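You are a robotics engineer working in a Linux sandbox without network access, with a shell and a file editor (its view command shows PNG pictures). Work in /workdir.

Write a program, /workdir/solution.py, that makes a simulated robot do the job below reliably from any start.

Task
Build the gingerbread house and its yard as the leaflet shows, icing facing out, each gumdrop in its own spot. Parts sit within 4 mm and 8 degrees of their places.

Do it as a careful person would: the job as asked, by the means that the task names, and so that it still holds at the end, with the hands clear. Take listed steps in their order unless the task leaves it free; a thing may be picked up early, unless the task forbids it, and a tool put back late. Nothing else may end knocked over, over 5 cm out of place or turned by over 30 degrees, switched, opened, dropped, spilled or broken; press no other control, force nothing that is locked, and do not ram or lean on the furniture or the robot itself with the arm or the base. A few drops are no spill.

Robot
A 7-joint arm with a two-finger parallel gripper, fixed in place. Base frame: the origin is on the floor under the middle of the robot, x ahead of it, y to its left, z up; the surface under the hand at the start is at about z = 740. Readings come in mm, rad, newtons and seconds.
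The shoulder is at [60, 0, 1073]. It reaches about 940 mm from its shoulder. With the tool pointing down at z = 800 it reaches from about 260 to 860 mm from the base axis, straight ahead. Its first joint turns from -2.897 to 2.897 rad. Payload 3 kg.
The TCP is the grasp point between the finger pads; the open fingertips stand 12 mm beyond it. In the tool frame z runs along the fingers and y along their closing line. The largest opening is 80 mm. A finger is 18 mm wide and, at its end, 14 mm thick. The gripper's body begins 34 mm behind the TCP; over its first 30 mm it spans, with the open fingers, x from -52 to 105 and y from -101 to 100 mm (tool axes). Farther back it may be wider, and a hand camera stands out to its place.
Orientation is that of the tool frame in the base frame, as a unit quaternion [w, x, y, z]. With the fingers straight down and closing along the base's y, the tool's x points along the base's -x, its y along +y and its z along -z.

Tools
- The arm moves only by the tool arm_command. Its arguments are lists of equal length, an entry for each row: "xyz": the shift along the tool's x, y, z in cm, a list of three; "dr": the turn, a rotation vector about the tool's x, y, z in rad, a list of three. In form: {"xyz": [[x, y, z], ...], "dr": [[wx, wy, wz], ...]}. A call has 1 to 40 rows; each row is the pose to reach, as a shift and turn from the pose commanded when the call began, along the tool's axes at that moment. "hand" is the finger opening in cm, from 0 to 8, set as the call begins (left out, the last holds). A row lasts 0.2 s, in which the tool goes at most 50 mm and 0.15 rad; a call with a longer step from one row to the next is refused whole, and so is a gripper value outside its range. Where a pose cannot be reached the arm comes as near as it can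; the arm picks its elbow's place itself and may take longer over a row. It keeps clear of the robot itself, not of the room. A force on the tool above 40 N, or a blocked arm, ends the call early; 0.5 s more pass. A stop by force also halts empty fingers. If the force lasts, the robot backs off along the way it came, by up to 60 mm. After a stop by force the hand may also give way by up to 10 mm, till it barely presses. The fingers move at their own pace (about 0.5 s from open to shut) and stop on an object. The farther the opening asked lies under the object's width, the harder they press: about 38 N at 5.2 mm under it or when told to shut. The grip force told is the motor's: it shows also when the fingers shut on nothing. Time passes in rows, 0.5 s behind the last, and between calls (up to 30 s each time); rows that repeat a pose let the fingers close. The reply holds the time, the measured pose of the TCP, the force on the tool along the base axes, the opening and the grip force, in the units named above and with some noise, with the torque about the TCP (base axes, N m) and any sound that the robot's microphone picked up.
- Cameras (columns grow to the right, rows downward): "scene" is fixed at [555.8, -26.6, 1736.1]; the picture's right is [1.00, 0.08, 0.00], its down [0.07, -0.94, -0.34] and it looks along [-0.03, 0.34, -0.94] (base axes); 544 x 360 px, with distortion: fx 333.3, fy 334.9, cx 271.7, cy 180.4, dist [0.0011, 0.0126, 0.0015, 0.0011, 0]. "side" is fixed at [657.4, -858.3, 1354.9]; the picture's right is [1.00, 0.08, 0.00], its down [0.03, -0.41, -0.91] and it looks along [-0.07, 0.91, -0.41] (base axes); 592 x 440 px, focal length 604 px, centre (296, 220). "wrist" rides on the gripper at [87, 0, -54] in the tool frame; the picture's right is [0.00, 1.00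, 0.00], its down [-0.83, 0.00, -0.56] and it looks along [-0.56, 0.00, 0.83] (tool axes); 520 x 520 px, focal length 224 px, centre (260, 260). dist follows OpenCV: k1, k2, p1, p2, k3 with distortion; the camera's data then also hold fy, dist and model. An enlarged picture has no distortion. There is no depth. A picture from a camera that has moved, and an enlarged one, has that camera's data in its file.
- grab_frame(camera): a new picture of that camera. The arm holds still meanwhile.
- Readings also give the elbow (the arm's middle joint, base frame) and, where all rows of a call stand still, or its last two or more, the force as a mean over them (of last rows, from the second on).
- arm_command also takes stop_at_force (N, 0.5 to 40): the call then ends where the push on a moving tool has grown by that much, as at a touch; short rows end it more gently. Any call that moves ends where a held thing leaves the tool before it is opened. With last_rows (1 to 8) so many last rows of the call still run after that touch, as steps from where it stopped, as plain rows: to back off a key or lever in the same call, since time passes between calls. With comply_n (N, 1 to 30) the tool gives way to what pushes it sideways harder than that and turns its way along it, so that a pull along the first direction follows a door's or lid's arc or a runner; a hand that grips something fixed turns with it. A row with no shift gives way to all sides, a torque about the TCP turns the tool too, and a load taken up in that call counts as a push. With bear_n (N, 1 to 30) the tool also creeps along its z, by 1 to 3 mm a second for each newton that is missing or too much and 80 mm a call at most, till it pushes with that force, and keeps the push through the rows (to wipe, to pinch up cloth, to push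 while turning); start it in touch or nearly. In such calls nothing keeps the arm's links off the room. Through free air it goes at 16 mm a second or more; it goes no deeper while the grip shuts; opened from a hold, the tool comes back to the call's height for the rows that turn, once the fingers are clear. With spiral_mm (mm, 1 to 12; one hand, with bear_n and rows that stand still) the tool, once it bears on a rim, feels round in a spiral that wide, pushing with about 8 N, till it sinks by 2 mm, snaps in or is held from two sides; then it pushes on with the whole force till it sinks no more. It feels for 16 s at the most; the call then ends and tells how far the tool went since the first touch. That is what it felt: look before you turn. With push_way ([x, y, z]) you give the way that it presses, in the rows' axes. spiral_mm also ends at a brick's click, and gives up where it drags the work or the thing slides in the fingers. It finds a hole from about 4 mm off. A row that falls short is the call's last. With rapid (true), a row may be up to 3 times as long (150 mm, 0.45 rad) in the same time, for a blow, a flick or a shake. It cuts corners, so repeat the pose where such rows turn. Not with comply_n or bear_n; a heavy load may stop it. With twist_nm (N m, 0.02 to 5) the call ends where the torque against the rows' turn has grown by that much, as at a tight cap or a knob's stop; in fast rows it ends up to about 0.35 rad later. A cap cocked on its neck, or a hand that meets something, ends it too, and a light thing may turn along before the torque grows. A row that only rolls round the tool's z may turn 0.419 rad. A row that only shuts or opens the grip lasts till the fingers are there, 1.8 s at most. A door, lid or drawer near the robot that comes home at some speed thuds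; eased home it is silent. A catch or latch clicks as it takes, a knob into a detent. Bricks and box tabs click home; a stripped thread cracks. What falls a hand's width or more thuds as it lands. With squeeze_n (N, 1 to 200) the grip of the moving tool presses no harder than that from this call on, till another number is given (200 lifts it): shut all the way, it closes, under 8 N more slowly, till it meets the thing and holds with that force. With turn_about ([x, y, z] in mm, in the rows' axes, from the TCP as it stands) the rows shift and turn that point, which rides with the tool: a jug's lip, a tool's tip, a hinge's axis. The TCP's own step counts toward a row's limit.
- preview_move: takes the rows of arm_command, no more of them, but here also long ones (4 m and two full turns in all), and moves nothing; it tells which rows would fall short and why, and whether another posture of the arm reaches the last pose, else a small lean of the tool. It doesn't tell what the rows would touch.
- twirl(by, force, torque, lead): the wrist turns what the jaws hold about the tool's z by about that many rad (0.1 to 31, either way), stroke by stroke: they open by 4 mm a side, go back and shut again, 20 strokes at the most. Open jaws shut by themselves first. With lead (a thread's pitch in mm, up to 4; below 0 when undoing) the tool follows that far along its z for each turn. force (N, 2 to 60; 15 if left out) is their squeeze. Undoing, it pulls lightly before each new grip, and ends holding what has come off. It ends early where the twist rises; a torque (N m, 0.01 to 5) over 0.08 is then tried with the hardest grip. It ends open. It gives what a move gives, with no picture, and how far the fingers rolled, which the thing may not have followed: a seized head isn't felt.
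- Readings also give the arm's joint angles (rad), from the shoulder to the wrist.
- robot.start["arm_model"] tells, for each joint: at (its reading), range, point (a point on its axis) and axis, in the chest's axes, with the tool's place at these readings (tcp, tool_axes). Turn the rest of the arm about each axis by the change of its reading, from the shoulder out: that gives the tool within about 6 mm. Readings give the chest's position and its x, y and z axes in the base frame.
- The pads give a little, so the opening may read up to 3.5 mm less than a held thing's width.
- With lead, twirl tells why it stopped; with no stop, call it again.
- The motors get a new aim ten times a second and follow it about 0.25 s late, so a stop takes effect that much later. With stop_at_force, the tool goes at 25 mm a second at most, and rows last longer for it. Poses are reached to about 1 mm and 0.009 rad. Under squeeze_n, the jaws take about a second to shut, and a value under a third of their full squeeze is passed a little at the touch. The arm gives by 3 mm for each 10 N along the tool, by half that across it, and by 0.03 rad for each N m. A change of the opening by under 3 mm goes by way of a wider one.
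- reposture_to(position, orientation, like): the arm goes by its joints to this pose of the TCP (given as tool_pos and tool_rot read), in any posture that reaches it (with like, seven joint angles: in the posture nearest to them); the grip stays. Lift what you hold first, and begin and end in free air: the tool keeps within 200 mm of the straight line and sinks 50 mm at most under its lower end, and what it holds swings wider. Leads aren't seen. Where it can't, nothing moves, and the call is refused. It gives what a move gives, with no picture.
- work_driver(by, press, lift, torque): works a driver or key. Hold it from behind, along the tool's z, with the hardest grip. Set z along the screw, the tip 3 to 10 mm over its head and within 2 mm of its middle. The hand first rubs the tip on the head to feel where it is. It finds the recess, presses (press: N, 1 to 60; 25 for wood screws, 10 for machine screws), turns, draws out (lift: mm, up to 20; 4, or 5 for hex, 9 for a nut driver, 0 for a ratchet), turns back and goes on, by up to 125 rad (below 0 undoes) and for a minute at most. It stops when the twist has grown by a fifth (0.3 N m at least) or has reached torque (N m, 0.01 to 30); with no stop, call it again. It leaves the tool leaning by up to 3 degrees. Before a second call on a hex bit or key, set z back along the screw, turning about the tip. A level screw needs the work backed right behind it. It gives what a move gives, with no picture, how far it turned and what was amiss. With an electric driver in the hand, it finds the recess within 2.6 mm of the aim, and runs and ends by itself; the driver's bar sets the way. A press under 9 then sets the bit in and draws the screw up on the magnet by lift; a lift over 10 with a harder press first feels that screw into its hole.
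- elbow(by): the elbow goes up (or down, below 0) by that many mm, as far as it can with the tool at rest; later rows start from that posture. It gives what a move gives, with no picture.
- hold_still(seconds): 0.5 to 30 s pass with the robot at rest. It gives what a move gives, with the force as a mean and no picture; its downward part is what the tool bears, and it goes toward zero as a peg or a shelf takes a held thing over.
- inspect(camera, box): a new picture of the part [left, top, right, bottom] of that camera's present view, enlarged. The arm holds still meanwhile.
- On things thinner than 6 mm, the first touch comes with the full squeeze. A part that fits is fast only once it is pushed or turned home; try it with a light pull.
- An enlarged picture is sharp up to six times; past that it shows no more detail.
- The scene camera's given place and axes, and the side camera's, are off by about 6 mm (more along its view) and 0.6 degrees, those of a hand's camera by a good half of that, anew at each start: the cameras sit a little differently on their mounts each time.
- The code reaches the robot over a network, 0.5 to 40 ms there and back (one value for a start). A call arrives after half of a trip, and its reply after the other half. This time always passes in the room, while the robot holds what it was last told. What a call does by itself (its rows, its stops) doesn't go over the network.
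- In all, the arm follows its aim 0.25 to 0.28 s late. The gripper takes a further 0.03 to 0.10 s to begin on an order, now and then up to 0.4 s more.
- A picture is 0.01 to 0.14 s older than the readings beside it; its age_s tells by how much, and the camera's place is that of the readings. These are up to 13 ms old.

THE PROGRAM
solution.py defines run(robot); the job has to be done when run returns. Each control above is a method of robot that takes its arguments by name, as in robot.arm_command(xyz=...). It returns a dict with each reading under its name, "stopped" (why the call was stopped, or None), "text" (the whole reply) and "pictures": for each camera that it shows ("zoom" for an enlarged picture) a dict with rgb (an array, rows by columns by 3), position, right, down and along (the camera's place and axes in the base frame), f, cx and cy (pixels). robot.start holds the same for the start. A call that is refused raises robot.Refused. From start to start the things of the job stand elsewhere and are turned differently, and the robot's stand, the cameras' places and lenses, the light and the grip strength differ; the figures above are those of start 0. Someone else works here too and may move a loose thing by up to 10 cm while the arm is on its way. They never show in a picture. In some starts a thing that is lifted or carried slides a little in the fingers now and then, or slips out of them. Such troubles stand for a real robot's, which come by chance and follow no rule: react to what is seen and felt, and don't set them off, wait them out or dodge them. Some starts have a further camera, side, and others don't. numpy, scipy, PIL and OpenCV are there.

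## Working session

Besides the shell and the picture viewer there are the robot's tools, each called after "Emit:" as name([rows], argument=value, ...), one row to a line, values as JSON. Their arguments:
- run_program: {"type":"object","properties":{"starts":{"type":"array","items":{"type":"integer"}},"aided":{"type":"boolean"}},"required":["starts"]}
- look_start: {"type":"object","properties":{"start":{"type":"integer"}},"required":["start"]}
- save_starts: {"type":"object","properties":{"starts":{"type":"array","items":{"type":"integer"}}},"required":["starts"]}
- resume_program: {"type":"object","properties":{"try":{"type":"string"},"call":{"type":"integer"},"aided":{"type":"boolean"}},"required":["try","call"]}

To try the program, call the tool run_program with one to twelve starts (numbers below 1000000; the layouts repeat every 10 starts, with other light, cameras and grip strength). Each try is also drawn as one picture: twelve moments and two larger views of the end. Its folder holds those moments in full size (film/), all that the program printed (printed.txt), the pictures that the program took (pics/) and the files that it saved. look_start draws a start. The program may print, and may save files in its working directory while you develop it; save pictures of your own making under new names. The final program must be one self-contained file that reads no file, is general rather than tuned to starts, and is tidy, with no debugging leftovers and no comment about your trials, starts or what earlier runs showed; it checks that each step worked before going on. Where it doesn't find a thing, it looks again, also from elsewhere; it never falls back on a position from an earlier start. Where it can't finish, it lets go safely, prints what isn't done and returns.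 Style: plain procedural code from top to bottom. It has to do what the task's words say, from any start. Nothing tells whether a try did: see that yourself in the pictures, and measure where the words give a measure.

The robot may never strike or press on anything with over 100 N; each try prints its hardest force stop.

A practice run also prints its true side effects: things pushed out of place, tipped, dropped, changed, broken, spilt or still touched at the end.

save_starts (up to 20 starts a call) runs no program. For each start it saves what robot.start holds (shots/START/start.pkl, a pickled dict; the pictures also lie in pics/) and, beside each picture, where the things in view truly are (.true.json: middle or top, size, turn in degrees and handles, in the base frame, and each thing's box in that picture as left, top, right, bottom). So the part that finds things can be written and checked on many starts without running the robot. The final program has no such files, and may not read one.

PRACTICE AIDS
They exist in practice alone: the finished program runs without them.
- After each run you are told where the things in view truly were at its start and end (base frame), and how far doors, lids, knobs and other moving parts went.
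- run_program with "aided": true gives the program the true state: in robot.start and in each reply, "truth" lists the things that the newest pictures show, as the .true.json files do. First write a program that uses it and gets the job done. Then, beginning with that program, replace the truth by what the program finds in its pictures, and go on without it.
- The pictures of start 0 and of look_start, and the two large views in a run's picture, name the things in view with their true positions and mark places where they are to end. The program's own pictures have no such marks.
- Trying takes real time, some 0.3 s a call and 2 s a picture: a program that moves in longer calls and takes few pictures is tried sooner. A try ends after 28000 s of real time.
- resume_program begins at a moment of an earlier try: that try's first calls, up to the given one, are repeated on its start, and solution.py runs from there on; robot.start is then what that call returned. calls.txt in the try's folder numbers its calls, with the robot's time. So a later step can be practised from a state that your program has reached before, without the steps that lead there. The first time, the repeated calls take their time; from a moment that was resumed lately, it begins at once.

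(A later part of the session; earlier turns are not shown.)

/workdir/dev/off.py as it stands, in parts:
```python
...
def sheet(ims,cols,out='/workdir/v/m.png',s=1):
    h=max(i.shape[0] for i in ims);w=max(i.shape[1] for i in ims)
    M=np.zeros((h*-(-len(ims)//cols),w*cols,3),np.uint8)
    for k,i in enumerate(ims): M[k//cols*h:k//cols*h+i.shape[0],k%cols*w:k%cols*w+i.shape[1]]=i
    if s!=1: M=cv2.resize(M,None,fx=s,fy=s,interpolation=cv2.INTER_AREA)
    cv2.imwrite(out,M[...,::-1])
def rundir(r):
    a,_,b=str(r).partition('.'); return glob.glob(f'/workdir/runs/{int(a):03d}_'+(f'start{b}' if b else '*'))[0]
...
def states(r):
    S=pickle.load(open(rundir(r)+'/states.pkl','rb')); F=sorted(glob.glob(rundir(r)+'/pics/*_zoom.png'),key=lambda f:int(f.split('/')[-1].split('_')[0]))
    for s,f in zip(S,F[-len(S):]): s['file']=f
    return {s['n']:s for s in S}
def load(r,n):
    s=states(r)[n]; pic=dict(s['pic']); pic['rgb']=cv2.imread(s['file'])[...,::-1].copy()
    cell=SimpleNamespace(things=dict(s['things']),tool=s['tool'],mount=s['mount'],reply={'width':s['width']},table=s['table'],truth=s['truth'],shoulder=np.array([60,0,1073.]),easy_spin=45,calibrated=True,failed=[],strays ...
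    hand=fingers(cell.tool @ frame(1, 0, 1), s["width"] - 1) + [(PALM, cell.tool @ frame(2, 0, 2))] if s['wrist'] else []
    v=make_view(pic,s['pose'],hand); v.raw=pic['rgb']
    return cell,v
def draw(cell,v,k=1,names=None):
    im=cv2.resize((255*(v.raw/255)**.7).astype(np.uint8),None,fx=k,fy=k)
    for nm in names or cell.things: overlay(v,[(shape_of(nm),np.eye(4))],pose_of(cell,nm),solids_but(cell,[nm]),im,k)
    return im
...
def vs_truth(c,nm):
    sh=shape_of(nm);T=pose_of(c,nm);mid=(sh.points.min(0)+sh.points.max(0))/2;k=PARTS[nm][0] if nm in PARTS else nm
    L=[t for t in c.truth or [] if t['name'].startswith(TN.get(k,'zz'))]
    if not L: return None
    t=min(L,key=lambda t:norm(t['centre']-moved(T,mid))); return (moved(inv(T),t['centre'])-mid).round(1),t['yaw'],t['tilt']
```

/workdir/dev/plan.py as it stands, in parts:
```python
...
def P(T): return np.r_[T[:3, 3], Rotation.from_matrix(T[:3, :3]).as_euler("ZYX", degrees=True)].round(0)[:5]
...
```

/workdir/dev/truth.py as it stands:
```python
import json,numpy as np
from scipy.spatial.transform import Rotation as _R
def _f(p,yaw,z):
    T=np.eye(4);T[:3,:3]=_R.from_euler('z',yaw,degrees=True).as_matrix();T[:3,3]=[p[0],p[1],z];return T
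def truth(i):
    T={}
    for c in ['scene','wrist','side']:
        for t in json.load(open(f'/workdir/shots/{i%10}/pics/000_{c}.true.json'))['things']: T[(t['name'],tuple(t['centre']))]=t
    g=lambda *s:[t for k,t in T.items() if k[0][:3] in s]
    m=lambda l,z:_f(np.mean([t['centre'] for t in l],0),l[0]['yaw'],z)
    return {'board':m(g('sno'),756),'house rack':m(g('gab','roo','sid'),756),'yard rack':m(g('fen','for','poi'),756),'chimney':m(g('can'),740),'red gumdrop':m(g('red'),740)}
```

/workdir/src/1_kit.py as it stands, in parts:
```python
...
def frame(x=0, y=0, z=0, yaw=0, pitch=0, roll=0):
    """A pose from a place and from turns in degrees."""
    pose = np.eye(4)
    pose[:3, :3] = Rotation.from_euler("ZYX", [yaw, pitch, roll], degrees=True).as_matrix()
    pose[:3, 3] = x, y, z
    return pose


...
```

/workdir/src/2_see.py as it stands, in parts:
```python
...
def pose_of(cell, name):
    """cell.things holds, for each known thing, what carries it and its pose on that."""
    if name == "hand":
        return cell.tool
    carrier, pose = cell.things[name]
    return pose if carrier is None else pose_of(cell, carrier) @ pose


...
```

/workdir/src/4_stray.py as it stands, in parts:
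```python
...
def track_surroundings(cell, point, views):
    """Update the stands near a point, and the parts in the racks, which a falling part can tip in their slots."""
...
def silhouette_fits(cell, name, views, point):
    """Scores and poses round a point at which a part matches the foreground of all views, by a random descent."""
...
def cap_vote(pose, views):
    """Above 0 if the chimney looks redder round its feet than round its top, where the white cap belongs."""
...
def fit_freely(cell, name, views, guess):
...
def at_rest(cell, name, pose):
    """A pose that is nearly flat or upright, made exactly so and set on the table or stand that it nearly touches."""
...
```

```bash
cd /workdir && cat > dev/nf.py <<'E'
# the final "no plan" situations of runs: nofit(runs) -> [(run, name, cell, views)]
import sys; _argv=sys.argv[1:]; sys.argv=sys.argv[:1]
exec(open('/workdir/dev/plan.py').read())
import re,collections
def nofit(r):
    L=open(rundir(r)+'/log.txt').read().split('\n')
    i=max(k for k,l in enumerate(L) if '<locate [' in l)
    nm=re.search(r'>locate (\D+?) _',[l for l in L[:i] if '>locate' in l][-1])[1]
    ns=[int(l.split()[0]) for l in L[:i] if 'PIC wrist' in l][-4:]
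    V=[load(r,n)[1] for n in ns];c=load(r,ns[-1])[0]
    pose=frame(*map(float,L[i].split('[')[1].strip(' ]').split()))
    globals()['seek_again']=lambda *a:None; track_surroundings(c,pose[:3,3],V)
    c.things[nm]=None,at_rest(c,nm,pose);c.strays={nm}
    return nm,c,V
CASES=['36.80','36.81','36.83','36.84','36.85','36.86','36.87','36.88','27.67','30.50']
E
cat > /tmp/t4.py <<'E'
exec(open('/workdir/dev/nf.py').read())
ims=[]
for r in CASES[:8]:
    nm,c,V=nofit(r);print(r,nm,P(pose_of(c,nm)),'tilt',round(np.degrees(np.arccos(pose_of(c,nm)[2,2].clip(-1,1)))),vs_truth(c,nm) if 'gum' not in nm else [(t['centre'],t['tilt']) for t in c.truth if t['name']==nm])
    im=draw(c,V[1],.7,[nm]);cv2.putText(im,r,(3,14),0,.5,(255,0,255),1);ims.append(im)
sheet(ims,4)
E
OMP_NUM_THREADS=1 python3 /tmp/t4.py; python3 lg.py 36.89 250 258 | cut -c1-150; for r in 80 83; do python3 lg.py 36.$r 142 300 | grep -v " fit " | tail -22 | grep -E "choose|STOP|locate|h0" | cut -c1-150; done
```

```text
36.80 door [766. 222. 759. -50.   6.] tilt 96 (array([-1.6, -1.2,  0.1]), -46.0, 90)
36.81 right stick [359. 432. 740.  11.   0.] tilt 90 (array([-48.2,  36.4,   1.8]), 40.0, 0)
36.83 green gumdrop [866.  86. 751. -10.   0.] tilt 100 []
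36.84 forked tree [687.  71. 770. 137.  80.] tilt 100 (array([ 0.6, -0.6, -0.2]), 134.0, 99)
36.85 left fence [538. 173. 765. -91.  -0.] tilt 12 (array([-0.2, -0.8,  0.6]), -91.0, 13)
36.86 green gumdrop [705.  76. 766. 104.  -0.] tilt 90 []
36.87 forked tree [ 391.  585.  780. -138.  -90.] tilt 90 (array([ 0.3,  0.9, -0.9]), -145.0, 92)
36.88 chimney [726. 373. 778. -94.  15.] tilt 165 (array([ 1.7, -0.3,  2.3]), -58.0, 90)
250 . 2 [576.1 -21.8 759.7] F [0.7 0.2 1.1] w 32.0 {s5}
250 <settle True [-0.82 -0.06 -0.03 -0. 0.08 -0.12] n=0
251 . 3 [576.1 -21.9 759.7] F [-0.5 0.0 0.5] w 17.2 {h0.0} 
252 . 10 [575.1 -20.4 819.6] F [0.2 0.9 0.3] w 17.2
253 . 4 [574.7 -17.3 959.4] F [-0.5 0.1 -0.7] w 17.2
254 . 3 [575.0 -17.3 959.4] F [-0.8 0.5 0.6] w 28.2 {h2.85}  [heard: thud]
255 . 3 [575.0 -17.3 959.4] F [0.2 -0.5 0.6] w 0.0 {h0.0} 
255 DROP green gumdrop
255 >set_down green gumdrop 
256 >find_stray green gumdrop
257 . 9 [581.1 49.7 1031.5] F [0.7 0.3 -0.2] w 40.0 {h4} 
152 >locate door _ _ _
152 <locate None
160 >locate door _ _ _
160 <locate None
168 >locate door _ _ _
168 <locate [766. 221.8 759.4 -50.1 6. -96. ]
168 <choose None
168 <choose None
261 <choose green gumdrop cost 3.3 grip [0.2 -0.3 27.5 -60. -30. -180. ] board 60.0 True
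266 . 3 [840.8 86.4 767.7] F [-0.1 -0.2 -0.5] w 0.1 {h0.0} 
276 >locate green gumdrop _ _ _
276 <locate [866.3 85.8 751. -9.9 0. 99.6]
276 <choose None
276 <choose None
```

View /workdir/v/m.png

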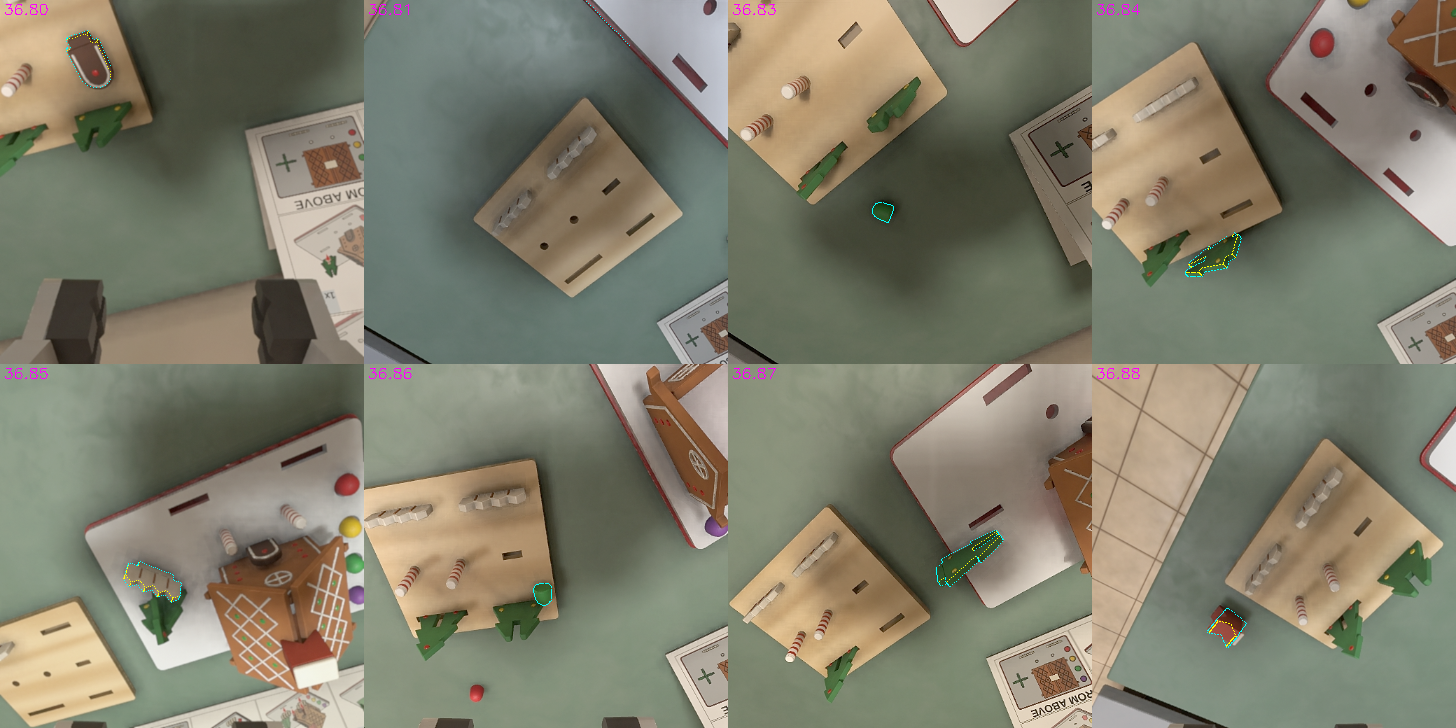

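```bash
cd /workdir && cat > /tmp/t5.py <<'E'
exec(open('/workdir/dev/nf.py').read())
def judge(c,nm,pose):
    c.things[nm]=None,pose;t=vs_truth(c,nm);del c.things[nm]
    return f'err {norm(t[0]):.1f} up {pose[2,:3].round(2)} yaw {P(pose)[3]}'
nm,c,V=nofit('36.88');p=pose_of(c,nm)[:3,3].copy();p[2]=756;del c.things[nm]
for s,g in itertools.islice(silhouette_fits(c, nm, V, p),24):
    q,sh=fit_freely(c,nm,V,g);print(f'{s:.2f}',judge(c,nm,g),f'-> {sh:.2f}',judge(c,nm,q),round(cap_vote(q,V)))
E
OMP_NUM_THREADS=1 python3 /tmp/t5.py;  python3 lg.py 36.80 138 152 | grep -v "fit door" | cut -c1-140; python3 - <<'E'
exec(open('/workdir/dev/off.py').read())
for n,s in states('36.89').items():
    if n>250: print(n,[t['centre'] for t in s['truth'] or [] if 'green' in t['name']],end='; ')
E
```

```text
0.84 err 4.2 up [-0.64 -0.77  0.02] yaw 179.0 -> 0.27 err 2.1 up [-0.39 -0.91  0.14] yaw 175.0 -7
0.84 err 4.2 up [ 0.64 -0.77 -0.02] yaw -1.0 -> 0.33 err 15.7 up [ 0.44 -0.89  0.14] yaw -8.0 3
0.81 err 7.2 up [ 0.13  0.67 -0.74] yaw -87.0 -> 0.26 err 11.6 up [ 0.29  0.53 -0.8 ] yaw -91.0 11
0.81 err 7.2 up [-0.13  0.67  0.74] yaw 93.0 -> 0.34 err 7.1 up [-0.05  0.31  0.95] yaw 88.0 -14
0.81 err 5.8 up [-0.26 -0.66  0.71] yaw -98.0 -> 0.22 err 16.0 up [-0.38 -0.83  0.4 ] yaw -90.0 -13
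0.81 err 5.8 up [ 0.26 -0.66 -0.71] yaw 82.0 -> 0.48 err 3.2 up [ 0.26  0.   -0.96] yaw 86.0 7
0.79 err 6.9 up [ 0.23 -0.66 -0.71] yaw 80.0 -> 0.48 err 3.2 up [ 0.26 -0.01 -0.96] yaw 85.0 7
0.79 err 6.9 up [-0.23 -0.66  0.71] yaw -100.0 -> 0.34 err 6.9 up [-0.26 -0.31  0.91] yaw -94.0 -13
0.79 err 4.5 up [ 0.6   0.72 -0.35] yaw -25.0 -> 0.27 err 13.7 up [ 0.4   0.84 -0.36] yaw -13.0 6
0.79 err 4.5 up [-0.6   0.72  0.35] yaw 155.0 -> 0.33 err 15.6 up [-0.43  0.87  0.23] yaw 169.0 -7
0.74 err 15.3 up [ 0.72 -0.69 -0.08] yaw -178.0 -> 0.27 err 23.4 up [ 0.78 -0.58  0.23] yaw 149.0 -7
0.74 err 15.3 up [-0.72 -0.69  0.08] yaw 2.0 -> 0.26 err 16.8 up [-0.62 -0.77  0.15] yaw 9.0 -8
0.73 err 9.1 up [-0.16  0.52  0.84] yaw 88.0 -> 0.31 err 10.7 up [-0.21  0.49  0.84] yaw 86.0 -13
0.73 err 9.1 up [ 0.16  0.52 -0.84] yaw -92.0 -> 0.50 err 6.4 up [ 0.2   0.01 -0.98] yaw -94.0 0
0.72 err 7.6 up [ 0.19 -0.86 -0.47] yaw 61.0 -> 0.24 err 8.9 up [ 0.01 -0.74 -0.67] yaw 59.0 7
0.72 err 7.6 up [-0.19 -0.86  0.47] yaw -119.0 -> 0.23 err 17.2 up [-0.15 -0.85  0.5 ] yaw -124.0 5
0.71 err 9.4 up [0.21 0.97 0.07] yaw 139.0 -> 0.15 err 18.8 up [0.05 0.92 0.39] yaw 122.0 5
0.71 err 9.4 up [-0.21  0.97 -0.07] yaw -41.0 -> 0.30 err 5.5 up [-0.52  0.83  0.2 ] yaw -62.0 -5
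0.71 err 8.9 up [ 0.64 -0.54  0.55] yaw -81.0 -> 0.49 err 5.8 up [ 0.48 -0.03  0.88] yaw -93.0 -3
0.71 err 8.9 up [-0.64 -0.54 -0.55] yaw 99.0 -> 0.43 err 5.9 up [-0.48 -0.01 -0.88] yaw 86.0 4
0.71 err 7.6 up [-0.18 -0.97 -0.14] yaw -161.0 -> 0.34 err 0.3 up [-0.3  -0.93 -0.22] yaw -171.0 -3
0.71 err 7.6 up [ 0.18 -0.97  0.14] yaw 19.0 -> 0.24 err 6.5 up [ 0.51 -0.86  0.03] yaw 19.0 -3
0.71 err 6.0 up [0.32 0.9  0.3 ] yaw 118.0 -> 0.20 err 11.3 up [0.3  0.9  0.33] yaw 113.0 3
0.71 err 6.0 up [-0.32  0.9  -0.3 ] yaw -62.0 -> 0.22 err 13.3 up [-0.39  0.9  -0.19] yaw -71.0 -3
138 . 3 [766.8 217.7 775.2] F [0.3 -0.3 0.6] w 29.1 {h0.0} 
139 . 10 [766.9 218.1 836.2] F [0.1 -0.5 -0.2] w 29.1 T[0. 0.3 1.3] 0
140 . 4 [751.8 212.8 990.5] F [0.6 -0.7 0.0] w 29.1 T[-0.3 0.4 0.5] 24
141 . 3 [752.5 213.4 990.2] F [0.8 0.0 0.6] w 40.5 {h4.0} T[1.3 114.5 -194.7] 90  [heard: thud]
142 . 3 [752.6 213.4 990.2] F [0.2 0.5 0.2] w 0.0 {h0.0} T[1.3 114.4 -194.7] 90 
142 DROP door
142 >set_down door 
143 >find_stray door
144 . 40 [724.7 277.2 1030.1] F [0.1 0.2 -0.8] w 40.0 {h4}
145 . 3 [723.9 278.4 1030.3] F [0.8 0.6 -0.8] w 40.0 {h4} 
147 . 15 [685.6 192.7 1030.1] F [0.4 -0.1 -0.1] w 40.0 {h4} 
149 . 16 [765.1 145.1 1029.8] F [0.0 0.3 0.8] w 40.0 {h4} 
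151 . 15 [748.3 211.7 1029.4] F [-0.5 -0.2 -0.6] w 40.0 {h4} 
152 fit yard rack 7 [0.06 0.14 -0.05] share 0.66 
152 fit forked tree 1 [0. 0.12 0. 0.25 0. -0. ] share 0.7 
152 fit stick 1 [0. 0.25 0. 0.31 0. -0. ] share 0.56 
152 fit stick 1 [-0. 0.39 0. 0.67 0. 0. ] share 0.74 
152 fit fence 1 [0. 0.78 0.01 1.78 -0. -0. ] share 0.6 
152 fit fence 1 [0. 1.06 -0.02 2.54 -0. -0. ] share 0.55 
152 >locate door _ _ _
152 <locate None
256 []; 258 []; 260 []; 262 []; 264 []; 266 []; 268 []; 270 []; 272 []; 274 []; 276 []; 278 []; 280 []; 282 []; 284 []; 286 []; 288 []; 290 []; 292 []; 294 []; 298 []; 301 []; 303 []; 305 []; 307 []; 312 []; 314 []; 316 []; 318 []; 320 []; 322 []; 324 []; 326 []; 328 []; 330 []; 332 []; 334 []; 
```

```bash
cd /workdir && ls && wc -l src/*.py && cat mk.sh && cat src/1_kit.py
```

```text
ck.py
dev
lg.py
mk.sh
mont.py
pics
pv.py
rc.py
rs.py
runs
shots
show.py
slides.py
sm.py
solution.py
src
start0
v
  288 src/1_kit.py
  302 src/2_see.py
  167 src/3_move.py
  132 src/4_find.py
  194 src/4_stray.py
  534 src/5_build.py
 1617 total
#!/bin/sh
# mk.sh [clean | extra files...]
cd /workdir
if [ "$1" = clean ]; then cat src/*.py > solution.py; else cat src/*.py dev/debug.py "$@" > solution.py; fi
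python3 -c "exec(open('solution.py').read())" && wc -l solution.py
"""Build the gingerbread house and its yard.

The kit is described by the outlines of its parts.  Things are found by colour, then measured by fitting
their outlines to the edges in the hand camera's pictures.  Lengths are in mm, poses are 4 x 4 matrices.
"""
import contextlib
import itertools
from types import SimpleNamespace

import cv2
import numpy as np
from numpy.linalg import inv, norm
from scipy import ndimage
from scipy.optimize import least_squares
from scipy.spatial.transform import Rotation


# ---------------------------------------------------------------- poses

def frame(x=0, y=0, z=0, yaw=0, pitch=0, roll=0):
    """A pose from a place and from turns in degrees."""
    pose = np.eye(4)
    pose[:3, :3] = Rotation.from_euler("ZYX", [yaw, pitch, roll], degrees=True).as_matrix()
    pose[:3, 3] = x, y, z
    return pose


def as_pose(step):
    """A pose from six numbers: a shift and a rotation vector."""
    pose = np.eye(4)
    pose[:3, :3] = Rotation.from_rotvec(step[3:]).as_matrix()
    pose[:3, 3] = step[:3]
    return pose


def as_step(pose):
    return np.r_[pose[:3, 3], Rotation.from_matrix(pose[:3, :3]).as_rotvec()]


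def moved(pose, points):
    return np.asarray(points, float) @ pose[:3, :3].T + pose[:3, 3]


def raised(pose, height):
    return frame(z=height) @ pose


def backed(tool, length):
    """A tool pose drawn back as steeply as it can be without a shift along the fingers' closing line."""
    return frame(*length * unit([0, 0, 1] - tool[2, 1] * tool[:3, 1])) @ tool


def upright(pose):
    return frame(*pose[:3, 3], yaw=np.degrees(np.arctan2(pose[1, 0], pose[0, 0])))


def nearest_axis(vector):
    return np.eye(3)[abs(vector).argmax()] * np.sign(vector)


def unit(vectors):
    return vectors / (norm(vectors, axis=-1, keepdims=True) + 1e-12)


def apart(first, second):
    """The distance and the angle in degrees between two poses."""
    step = as_step(inv(first) @ second)
    return norm(step[:3]), np.degrees(norm(step[3:]))


# ---------------------------------------------------------------- shapes

CELL = 0.5      # grid of a shape's distance map
BORDER = 15     # how far that map reaches beyond the outline
BEVEL = 0.6     # radius of the parts' edges


def mirrored(half):
    return list(half) + [(-x, z) for x, z in reversed(half) if x > 0]


def arc(x, y, radius, start, end, count):
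    angles = np.radians(np.linspace(start, end, count))
    return [(round(x + radius * np.cos(a), 6), y + radius * np.sin(a)) for a in angles]


def rectangle(x, y, width, height):
    return [(x + a * width / 2, y + b * height / 2) for a, b in ((1, -1), (1, 1), (-1, 1), (-1, -1))]


def circle(x, y, diameter):
    return arc(x, y, diameter / 2, 0, 342, 20)


def rounded(width, height, radius):
    corners = rectangle(0, 0, width - 2 * radius, height - 2 * radius)
    return [p for k, (x, y) in enumerate(corners) for p in arc(x, y, radius, 90 * k - 90, 90 * k, 4)]


def spaced(start, end, spacing):
    count = max(1, int(round(norm(end - start) / spacing)))
    return start + (end - start) * ((np.arange(count) + 0.5) / count)[:, None]


def sides(outline):
    """Start, end, direction and outward normal of each side of an anticlockwise outline in x and z."""
    corners = np.insert(np.array(outline, float), 1, 0, axis=1)
    ends = np.roll(corners, -1, axis=0)
    ways = unit(ends - corners)
    return list(zip(corners, ends, ways, np.cross([0, 1, 0], ways)))


def solid(outline, thickness, turned, at):
    corners = np.array(outline, float)
    low, high = corners.min(0), corners.max(0)
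    inside = np.zeros(((high - low + 2 * BORDER) / CELL + 1).astype(int)[::-1], np.uint8)
    cv2.fillPoly(inside, [np.round((corners - low + BORDER) / CELL).astype(np.int32)], 1)
    field = ndimage.distance_transform_edt(1 - inside) - ndimage.distance_transform_edt(inside) + inside
    return SimpleNamespace(field=field.T * CELL, turned=turned, at=at, edges=None,
                           low=np.insert(low, 1, -thickness / 2), high=np.insert(high, 1, thickness / 2))


def slab(outline, thickness=6.75, at=np.eye(4), spacing=2.5, holes=()):
    """An outline in x and z with a thickness along y.  An edge sample is a point, a direction and two normals."""
    shape = solid(outline, thickness, False, at)
    back = np.array([0, 1.0, 0])
    rims, edges = sides(outline), []
    for k, (start, end, way, out) in enumerate(rims):
        for face in (back, -back):
            edges += [(p + face * thickness / 2, way, out, face) for p in spaced(start, end, spacing)]
        before = rims[k - 1][3]
        if before @ way < -0.4:
            across = back * (thickness / 2 - 1)
            edges += [(p, back, out, before) for p in spaced(start - across, start + across, spacing / 3)]
    for hole in holes:
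        for start, end, way, _ in sides(hole):
            edges += [(p - back * thickness / 2, way, -back, -back) for p in spaced(start, end, 3)]
    shape.edges = np.array(edges) @ at[:3, :3].T
    shape.edges[:, 0] += at[:3, 3]
    shape.points = shape.edges[:, 0]
    return shape


def lathed(profile):
    """A convex profile of radii and heights, turned about z."""
    shape = solid(mirrored(profile), 2 * max(r for r, _ in profile), True, np.eye(4))
    shape.points = np.array([(x, y, z) for r, z in profile for x, y in arc(0, 0, r, 0, 350, 36)])
    return shape


def plate(width, depth, radius, holes=()):
    """A board that lies on the table, with its origin in the middle of its top."""
    return slab(rounded(width, depth, radius), PLATE, frame(z=-PLATE / 2, roll=-90), 5, holes)


def propped(width, height, lean):
    """A sheet that leans back.  The room behind it, where its props are, counts as solid."""
    sheet = slab(rectangle(0, height / 2 + 1.5, width, height), 6, frame(roll=-lean) @ frame(y=3), 8)
    _, depth, top = sheet.points.max(0)
    shape = slab([(0, 0), (depth, 0), (depth, top - 3), (depth - 5, top)], width, frame(yaw=90), 8)
    shape.edges, shape.points = sheet.edges, np.vstack([sheet.points, sheet.points * [1, 1, 0]])
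    return shape


def tabbed(half_tab, half_outline):
    """A part with a tab, less the tab's chamfered tip."""
    return slab(mirrored([(half_tab, 0.9 - TAB), (half_tab, 0)] + half_outline))


def distance(shape, points):
    """The signed distance from a shape to points given in the axes of its outline."""
    x, y, z = np.moveaxis(points, -1, 0)
    flat = np.stack([np.hypot(x, y) if shape.turned else x, z], -1)
    cells = (flat - shape.low[::2] + BORDER) / CELL
    kept = np.clip(cells, 0, np.array(shape.field.shape) - 1)
    index = np.round(kept).astype(int)
    beside = shape.field[index[..., 0], index[..., 1]] + norm(cells - kept, axis=-1) * CELL
    if shape.turned:
        return beside
    before = abs(y) - shape.high[1]
    return np.where((beside > 0) & (before > 0), np.hypot(beside, before), np.maximum(beside, before))


def near_to(points, cloud):
    return points[((points > cloud.min(0) - BORDER) & (points < cloud.max(0) + BORDER)).all(1)]


def gap(these, those):
    """The least distance between two lists of shapes with their poses, up to BORDER."""
    least = BORDER
    clouds = [[moved(pose, shape.points) for shape, pose in solids] for solids in (these, those)]
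    for solids, own, other in ((these, *clouds), (those, *reversed(clouds))):
        points = near_to(np.vstack(other), np.vstack(own))
        for (shape, pose), cloud in zip(solids, own):
            near = near_to(points, cloud) if len(points) else ()
            if len(near):
                least = min(least, distance(shape, moved(inv(pose @ shape.at), near)).min())
    return least


def hidden(points, eye, solids):
    """Which points lie behind one of the solids as seen from the eye."""
    covered = np.zeros(len(points), bool)
    for shape, pose in solids:
        inward = inv(pose @ shape.at)
        start = moved(inward, points)
        ray = moved(inward, eye) - start + 1e-9
        crossings = np.sort([(shape.low - start) / ray, (shape.high - start) / ray], axis=0)
        near, far = crossings[0].max(1).clip(0), crossings[1].min(1).clip(max=1)
        hit = (near < far) & ~covered
        if hit.any():
            along = np.linspace(near[hit], far[hit], 30)[..., None]
            covered[hit] = distance(shape, start[hit] + along * ray[hit]).min(0) < -0.6
    return covered


# ---------------------------------------------------------------- the kit and the leaflet's plan
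# A part stands upright along its z with its icing toward -y.  Its origin is at the shoulder over its tab,
# or at its foot if it has no tab.

PLATE = 16
TAB = 9.6
RIDGE = 104
ROOF = 80.5
CHIMNEY = 40.6
HOUSE = frame(-30, 35)
RACKS = "house rack", "yard rack"
STANDS = "board", *RACKS
SPOTS = {"purple": 75, "green": 34, "yellow": -7, "red": -48}

HOLES = ([rectangle(-30, y, 60.4, 7.4) for y in (80, -10)] + [rectangle(x, 35, 7.4, 52.4) for x in (-74.5, 14.5)]
         + [rectangle(x, -86, 40.4, 7.4) for x in (-85, 25)] + [circle(x, -47, 10.5) for x in (-61, 1)]
         + [rectangle(-30, -20.5, 20.4, 7.4), rectangle(88, 0, 36.4, 7.4)]
         + [circle(-118, y, 21) for y in SPOTS.values()])

BRANCHES = [(29.7, 0), (16.3, 35.9), (23.8, 35.9), (9.7, 63.5)]

SHAPES = {
    "board": plate(270.8, 200.6, 9, HOLES),
    "house rack": plate(150.2, 270.6, 5),
    "yard rack": plate(176.6, 170.6, 5),
    "leaflet": propped(420, 297, 30),
    "gable": tabbed(30, [(47.7, 0), (47.7, 34.5), (55.8, 34.5), (68.3, 46.8), (63.8, 51.3), (58.1, 45.6), (0, 103.7)]),
    "wall": tabbed(26, [(40.8, 0), (40.8, 53.6)]),
    "door": tabbed(10, [(14.9, 0)] + arc(0, 27.7, 14.9, 0, 90, 9)),
    "fence": tabbed(20, [(29.9, 0), (29.9, 22), (22.5, 29.6), (15, 21.6), (7.5, 29.6), (0, 21.6)]),
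    "forked tree": tabbed(18, BRANCHES + [(5.2, 63.5), (4.1, 62), (4.1, 35.4)]),
    "pointed tree": slab(mirrored([(4.1, 36.3), (4.1, 1.5), (5.2, 0)] + BRANCHES + [(14.8, 63.5), (0, 87.7)])),
    "roof": slab(rectangle(0, ROOF / 2, 117.5, ROOF)),
    "chimney": slab(mirrored([(0, 13.5), (13.2, 0), (15.8, 0), (15.8, CHIMNEY)]), 21.7),
    "stick": lathed([(3.8, -10)] + [(5, z) for z in np.linspace(-8.8, 48.8, 12)] + [(3.8, 50)]),
    "gumdrop": lathed([(8.6, 0), (9.7, 1.1), (9.4, 7), (8.9, 13), (7.7, 17), (5.2, 19.8), (2.5, 20.8), (0.3, 21)]),
}


def roof_place(yaw):
    return HOUSE @ frame(z=RIDGE, yaw=yaw, roll=-45) @ frame(0, -3.5, -ROOF - 1)


# name: kind, the rack that holds it, its place in that rack, its place on the board
PARTS = {
    "back gable": ("gable", "house rack", frame(0, 115), HOUSE @ frame(0, 45, yaw=180)),
    "front gable": ("gable", "house rack", frame(0, 69), HOUSE @ frame(0, -45)),
    "left wall": ("wall", "house rack", frame(0, -115), HOUSE @ frame(-44.5, yaw=-90)),
    "right wall": ("wall", "house rack", frame(0, -69), HOUSE @ frame(44.5, yaw=90)),
    "door": ("door", "yard rack", frame(-50, 0), HOUSE @ frame(0, -55.5)),
    **{f"{colour} gumdrop": ("gumdrop", None, None, frame(-118, y, -5)) for colour, y in SPOTS.items()},
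    "left roof": ("roof", "house rack", frame(0, 23, -10), roof_place(-90)),
    "right roof": ("roof", "house rack", frame(0, -23, -10), roof_place(90)),
    "chimney": ("chimney", None, None, HOUSE @ frame(z=101)),
    "forked tree": ("forked tree", "yard rack", frame(-45, 60), frame(88, 0)),
    "pointed tree": ("pointed tree", "yard rack", frame(45, 60, -10), frame(88, 0, yaw=-90)),
    "left stick": ("stick", "yard rack", frame(5, 0), frame(-61, -47)),
    "right stick": ("stick", "yard rack", frame(55, 0), frame(1, -47)),
    "left fence": ("fence", "yard rack", frame(-45, -60), frame(-85, -86)),
    "right fence": ("fence", "yard rack", frame(45, -60), frame(25, -86)),
}

# The hand, in the tool's axes.
FINGER = slab([(0, 12), (0, -6), (9, -6), (18, -22), (12, -23), (12, -34), (27, -34), (27, -23), (14.3, -5),
               (14.3, 12)], 18.5, frame(yaw=90))
PALM = slab(mirrored([(32, -100), (21, -42), (18, -34)]), 202, spacing=5)
FITTINGS = [slab(rectangle(-41, -67, 22, 35), 32),
            slab([(84, -79), (105, -66), (90, -48), (70, -62), (74, -69), (25, -87), (25, -96)], 24),
            lathed([(55, z) for z in range(-270, -99, 17)])]
# The forearm, in axes at the wrist: x toward the elbow and z along the wrist's hinge.
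FOREARM = [lathed([(60, z) for z in range(-55, 116, 17)] + [(45, 130)]),
           slab(rectangle(130, 80, 200, 80), 80, spacing=8)]
```

```bash
cd /workdir && cat src/2_see.py
```

```text
# ---------------------------------------------------------------- where things are believed to be

def kind_of(name):
    return PARTS[name][0] if name in PARTS else name


def shape_of(name):
    return SHAPES[kind_of(name)]


def pose_of(cell, name):
    """cell.things holds, for each known thing, what carries it and its pose on that."""
    if name == "hand":
        return cell.tool
    carrier, pose = cell.things[name]
    return pose if carrier is None else pose_of(cell, carrier) @ pose


def carried_by(cell, carrier):
    return [name for name, (holder, _) in cell.things.items() if holder == carrier]


def solids_but(cell, names):
    """The shape and pose of all things whose place is known, but for some."""
    return [(shape_of(name), pose_of(cell, name)) for name, (carrier, _) in cell.things.items()
            if name not in names and carrier in (None, "hand", *cell.things)]


def fingers(tool, opening):
    return [(FINGER, tool @ frame(yaw=yaw) @ frame(y=opening / 2)) for yaw in (0, 180)]


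def whole_hand(tool, opening):
    return fingers(tool, opening) + [(shape, tool) for shape in [PALM] + FITTINGS]


# ---------------------------------------------------------------- pictures

def camera_pose(picture):
    axes = Rotation.from_matrix(np.c_[picture["right"], picture["down"], picture["along"]])
    return as_pose(np.r_[picture["position"], axes.as_rotvec()])


def make_view(picture, pose, hand=()):
    smooth = cv2.GaussianBlur(np.asarray(picture["rgb"], np.float32), (0, 0), 0.8)
    slopes = [cv2.Sobel(smooth, -1, dx, 1 - dx, scale=1 / 8) for dx in (1, 0)]
    return SimpleNamespace(rgb=smooth, slopes=slopes, pose=pose, hand=list(hand), focal=picture["f"],
                           centre=np.array([picture["cx"], picture["cy"]]) - 0.5)


def project(view, points):
    local = moved(inv(view.pose), points)
    return local[..., :2] / np.maximum(local[..., 2:], 1e-3) * view.focal + view.centre


def sample(image, pixels, outside=0):
    pixels = np.clip(pixels, -9, 9999).astype(np.float32)
    return cv2.remap(image, pixels, None, cv2.INTER_LINEAR, borderValue=outside)


def look(cell, points=None):
    """A picture from the hand camera, enlarged round the given points."""
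    pose, lens = cell.tool @ cell.mount, cell.robot.start["pictures"]["wrist"]
    size = min(np.shape(lens["rgb"])[:2])
    middle, half = np.full(2, size / 2), size / 2
    if points is not None:
        wide = SimpleNamespace(pose=pose, focal=lens["f"], centre=np.array([lens["cx"], lens["cy"]]))
        pixels = project(wide, points).clip(0, size)
        half = np.clip(np.ptp(pixels, axis=0).max() / 2 + 25, size / 8, half)
        middle = np.clip((pixels.min(0) + pixels.max(0)) / 2, half, size - half)
    reply = cell.robot.inspect(camera="wrist", box=np.r_[middle - half, middle + half].clip(0, size).tolist())
    hand = fingers(cell.tool @ frame(1, 0, 1), cell.reply["width"] - 1) + [(PALM, cell.tool @ frame(2, 0, 2))]
    return make_view(reply["pictures"]["zoom"], pose, hand)


def overview(cell):
    """An undistorted picture from the fixed camera over the table."""
    rows, columns = np.shape(cell.robot.start["pictures"]["scene"]["rgb"])[:2]
    picture = cell.robot.inspect(camera="scene", box=[0, 0, columns, rows])["pictures"]["zoom"]
    return make_view(picture, camera_pose(picture))


# ---------------------------------------------------------------- finding things by colour
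# A colour is log(red / green) and log(blue / green), less the table's: a stretch from pale to deep, and a spread.

COLOURS = {
    "table": ((0.02, 0.02), (0.13, -0.18), 0.09),
    "snow": ((0.16, 0.17), (0.22, 0.11), 0.06),
    "cream": ((0.19, 0.09), (0.28, -0.02), 0.06),
    "wood": ((0.31, -0.08), (0.5, -0.38), 0.08),
    "brown": ((0.6, -0.2), (1.1, -0.6), 0.16),
    "fir": ((-0.15, -0.4), (-0.45, -0.65), 0.14),
    "red": ((0.85, 0.05), (1.9, 0.1), 0.22),
    "green": ((-0.5, -0.4), (-1.3, -1.1), 0.2),
    "yellow": ((0.34, -0.8), (0.5, -2.4), 0.22),
    "purple": ((0.45, 0.55), (0.95, 1.25), 0.2),
}


def grid(xs, ys, z):
    return np.array([(x, y, z) for x in xs for y in ys], float)


def ring(width, depth, z, spacing=40):
    corners = np.array([(x, y, z) for x, y in rectangle(0, 0, width, depth)])
    return np.vstack([spaced(a, b, spacing) for a, b in zip(corners, np.roll(corners, 1, axis=0))])


def on_leaflet(xs, ups):
    return moved(frame(roll=60), grid(xs, ups, 0))


# name: least score, search grid, turns to try, and points of the thing with their colour and their weight
PATTERNS = {
    "board": (0.7, 6, range(0, 180, 5), [
        ("snow", ring(254, 184, 0), 0.4), ("table", ring(300, 230, -8), 0.4),
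        ("snow", grid((-50, 0, 50), (-30, 30), 0), 0.2)]),
    "house rack": (0.58, 6, range(0, 180, 5), [
        ("wood", ring(136, 256, 0), 0.35), ("table", ring(174, 294, -8), 0.35),
        ("brown", grid((-30, 30), range(-115, 116, 46), 35), 0.3)]),
    "yard rack": (0.65, 6, range(0, 360, 6), [
        ("wood", ring(162, 156, 0), 0.45), ("table", ring(200, 194, -8), 0.4),
        ("fir", grid((-55, -35, 35, 55), (60,), 25), 0.15)]),
    "leaflet": (0.7, 8, range(0, 360, 4), [
        ("snow", on_leaflet(range(-200, 201, 50), (8,)), 0.35),
        ("snow", on_leaflet((-202, -100, 0, 100, 202), (95, 180)), 0.15),
        ("table", grid(range(-200, 201, 80), (-16,), 0), 0.35), ("table", on_leaflet((-226, 226), (8,)), 0.15)]),
    "chimney": (0.65, 3, range(0, 180, 15), [
        ("cream", grid((-11, 0, 11), (-6, 6), 41), 0.7), ("cream", ring(46, 36, 41, 14), -0.7),
        ("table", ring(90, 90, 20, 30), 0.3)]),
    **{f"{colour} gumdrop": (0.65, 3, (0,), [
        (colour, grid((-4, 0, 4), (-4, 0, 4), 10), 0.7), (colour, ring(36, 36, 10, 12), -0.7),
        ("table", ring(44, 44, 10, 14), 0.3)]) for colour in SPOTS},
}


def likeness(view, colour):
    """How well each pixel matches a colour, from 0 to 1.  The table is the greenest large area in view."""
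    logs = np.log(view.rgb + 4)
    tint = logs[..., ::2] - logs[..., 1:2]
    lit = cv2.blur(tint, (5, 5))[view.rgb[..., 1] >= np.percentile(view.rgb[..., 1], 25)]
    greenness = -lit @ [0.62, 0.38]
    pale, deep, spread = COLOURS[colour]
    tint = tint - np.median(lit[greenness >= np.percentile(greenness, 80)], axis=0) - pale
    stretch = np.subtract(deep, pale)
    off = tint - np.clip(tint @ stretch / (stretch @ stretch), 0, 1)[..., None] * stretch
    return (1 / (1 + (norm(off, axis=-1) / spread) ** 4)).astype(np.float32)


def covered_by(view, solids):
    mask = np.zeros(view.rgb.shape[:2], np.uint8)
    for shape, pose in solids:
        points = moved(pose, shape.points)
        points = points[moved(inv(view.pose), points)[:, 2] > 5]
        if len(points):
            cv2.fillConvexPoly(mask, cv2.convexHull(project(view, points).astype(np.int32)), 1)
    return mask > 0


def guesses(view, name, middle, reach, others):
    """The poses round a point at which a thing's colours match a view best, each with its score."""
    _, step, turns, pattern = PATTERNS[name]
    known = covered_by(view, others + view.hand)
    size = 2 * reach // step + 1
    pad = int(max(norm(points[:, :2], axis=1).max() for _, points, _ in pattern) / step) + 2
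    ticks = (np.arange(size + 2 * pad) - pad) * step - reach
    floor = np.stack(np.meshgrid(ticks, ticks, [0], indexing="ij"), -1)[:, :, 0] + middle
    layers = []
    for colour, points, weight in pattern:
        match = np.where(known, np.float32(0.2), likeness(view, colour))
        for height in np.unique(points[:, 2]):
            layer = sample(match, project(view, floor + [0, 0, height]), 0.2) * (weight / len(points))
            layers.append((layer, points[points[:, 2] == height]))
    best, best_turn = np.zeros((size, size), np.float32), np.zeros((size, size))
    for turn in turns:
        score = np.zeros_like(best)
        for layer, points in layers:
            for i, j, _ in np.round(moved(frame(yaw=turn), points) / step).astype(int) + pad:
                score += layer[i:i + size, j:j + size]
        best_turn[score > best] = turn
        best = np.maximum(best, score)
    floor = floor[pad:-pad, pad:-pad]
    for _ in range(2):
        peak = np.unravel_index(best.argmax(), best.shape)
        yield best[peak], frame(*floor[peak], yaw=best_turn[peak])
        best[norm(floor - floor[peak], axis=-1) < 12 * step] = 0


# ---------------------------------------------------------------- measuring things by their edges

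def slab_edges(shape, eye):
    """Points, directions and weights of the edges that face the eye.  Creases count less than silhouettes."""
    point, way, first, second = np.moveaxis(shape.edges, 1, 0)
    sight = unit(eye - point)
    facing = np.stack([(first * sight).sum(1), (second * sight).sum(1)])
    cosine = (first * second).sum(1, keepdims=True)
    crease = (facing.min(0) > 0.03) & (cosine[:, 0] < 0.99)
    grazed = unit(np.cross(way, sight))
    grazed *= np.sign((grazed * (first + second)).sum(1, keepdims=True))
    out = np.where((facing.min(0) > 0.03)[:, None], unit(first + second), grazed)
    point = point + BEVEL * (out - (first + second) / (1 + cosine))
    seen = facing.max(0) > 0.03
    return point[seen], way[seen], np.where(crease, 0.3, 1)[seen]


def lathed_edges(shape, eye):
    """Points, directions and weights along the silhouette of a turned shape."""
    ahead = unit(shape.points.mean(0) - eye)
    rays = shape.points - eye
    flat = rays @ np.linalg.svd(ahead[None])[2][1:].T / (rays @ ahead)[:, None]
    hull = cv2.convexHull((1000 * flat).astype(np.float32), returnPoints=False).ravel()
    hull = np.r_[hull, hull[0]]
    length = np.r_[0, np.cumsum(norm(np.diff(flat[hull], axis=0), axis=1))]
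    stations = np.linspace(0, length[-1], 60, endpoint=False)
    point = np.stack([np.interp(stations, length, axis) for axis in shape.points[hull].T], -1)
    return point, unit(np.roll(point, 1, axis=0) - np.roll(point, -1, axis=0)), np.ones(len(point))


def edge_profiles(view, members, pose, others, span):
    """For each edge sample in sight: how strong an edge the picture has across it, pixel by pixel, how many
    pixels it moves with each of the pose's six freedoms, and its weight.  span is how far the pose may be off."""
    eye, found = view.pose[:3, 3], []
    for shape, at in members:
        point, way, weight = (lathed_edges if shape.turned else slab_edges)(shape, moved(inv(pose @ at), eye))
        found.append((moved(at, point), way @ at[:3, :3].T, weight))
    local, way, weight = (np.concatenate(column) for column in zip(*found))
    pixel = project(view, moved(pose, local))
    seen = ((pixel > 3) & (pixel < np.array(view.rgb.shape[1::-1]) - 4)).all(1)
    seen[seen] = ~hidden(moved(pose, local[seen]), eye, view.hand + others + [(s, pose @ at) for s, at in members])
    if not seen.any():
        return None
    local, way, weight, pixel = local[seen], way[seen], weight[seen], pixel[seen]
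    along = unit(project(view, moved(pose, local + 0.1 * way)) - pixel)
    across = along[:, ::-1] * [-1, 1]
    rates = np.stack([((project(view, moved(pose @ as_pose(step), local)) - pixel) * across).sum(1) / 1e-4
                      for step in 1e-4 * np.eye(6)], -1)
    reach = int(min(norm(rates * span, axis=1).max() * 1.5, 150)) + 6
    strip = pixel[:, None] + np.arange(-reach, reach + 1)[:, None] * across[:, None]
    slope = np.stack([sample(image, strip) for image in view.slopes], -1)
    strength = (norm(np.einsum("nscd,nd->nsc", slope, across), axis=-1)
                - 0.7 * norm(np.einsum("nscd,nd->nsc", slope, along), axis=-1)).clip(0)
    brightness = sample(view.rgb, strip[:, reach - 3:reach + 4]).mean((1, 2))
    return strength / (1.5 + 0.04 * brightness)[:, None], rates, weight


def best_shift(profiles, span):
    """The step within the span, on a grid, that lays the most samples on edges."""
    steps = np.array(list(itertools.product(*[np.linspace(-s, s, 13) if s else [0] for s in span])))
    score = 0
    for strength, rates, weight in profiles:
        blur = np.median(norm(rates * span, axis=1)) / 12 + 0.5
        offsets = np.arange(-int(3 * blur), int(3 * blur) + 1)
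        response = ndimage.grey_dilation(strength / (1 + strength), structure=-0.1 * (offsets[None] / blur) ** 2)
        index = np.round(steps @ rates.T + strength.shape[1] // 2).astype(int).clip(0, strength.shape[1] - 1)
        score = score + response[np.arange(len(weight)), index] @ weight
    return steps[np.argmax(score - 0.3 * norm(steps / (span + 1e-9), axis=1))]


def nearest_edges(strength, window):
    """The offset in pixels and the clearness, from 0 to 1, of the best edge near the middle of each profile."""
    left, middle, right = strength[:, :-2], strength[:, 1:-1], strength[:, 2:]
    offsets = np.arange(middle.shape[1]) - middle.shape[1] // 2
    clear = middle / (1 + middle) * ((middle > left) & (middle >= right))
    chosen = np.arange(len(middle)), np.argmax(clear ** 2 * np.exp(-0.5 * (offsets / window) ** 2), axis=1)
    fraction = 0.5 * (right - left)[chosen] / np.maximum((2 * middle - left - right)[chosen], 1e-6)
    return offsets[chosen[1]] + fraction.clip(-0.5, 0.5), clear[chosen]


def freedoms(x=0, y=0, z=0, roll=0, pitch=0, yaw=0):
    return np.r_[x, y, z, np.radians([roll, pitch, yaw])]


def fit(views, members, pose, others, span, play=None, telling=(1, 1, 1)):
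    """Fit a rigid group of shapes to views.  The pose is searched within span, then refined within play.
    Returns the pose and the share of the edges in sight that were found.  For that share, an edge counts
    the more, the more it tells about shifts along the telling axes."""
    play = span if play is None else play
    searching, rounds, share = span.any(), 3, 0
    while rounds:
        profiles = [edge_profiles(view, members, pose, others, span * searching) for view in views]
        profiles = [profile for profile in profiles if profile]
        if sum(len(weight) for _, _, weight in profiles) < 12:
            return pose, 0
        rates, weight = (np.concatenate([profile[k] for profile in profiles]) for k in (1, 2))
        if searching:
            pose = pose @ as_pose(best_shift(profiles, span))
            span = span / 3
            searching = np.median(norm(rates * span, axis=1)) > 2
            continue
        offset, clear = np.concatenate([nearest_edges(profile[0], rounds) for profile in profiles], axis=1)
        slopes, step = rates * play, np.zeros(6)
        for scale in (rounds, 1, 0.7, 0.5, 0.5):
            trust = weight * clear ** 2 / (1 + ((offset - slopes @ step) / scale) ** 2)
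            step = np.linalg.solve(slopes.T * trust @ slopes + np.eye(6), slopes.T * trust @ offset)
        pose = pose @ as_pose(step * play)
        near = np.maximum(1.2, 0.4 * norm(rates[:, :3], axis=1))
        share = np.average(np.clip(5 * clear - 1.5, 0, 1) * np.exp(-((offset - slopes @ step) / near) ** 2),
                           weights=weight * (0.1 + norm(unit(rates[:, :3]) * telling, axis=1)))
        rounds -= 1
    return pose, share
```

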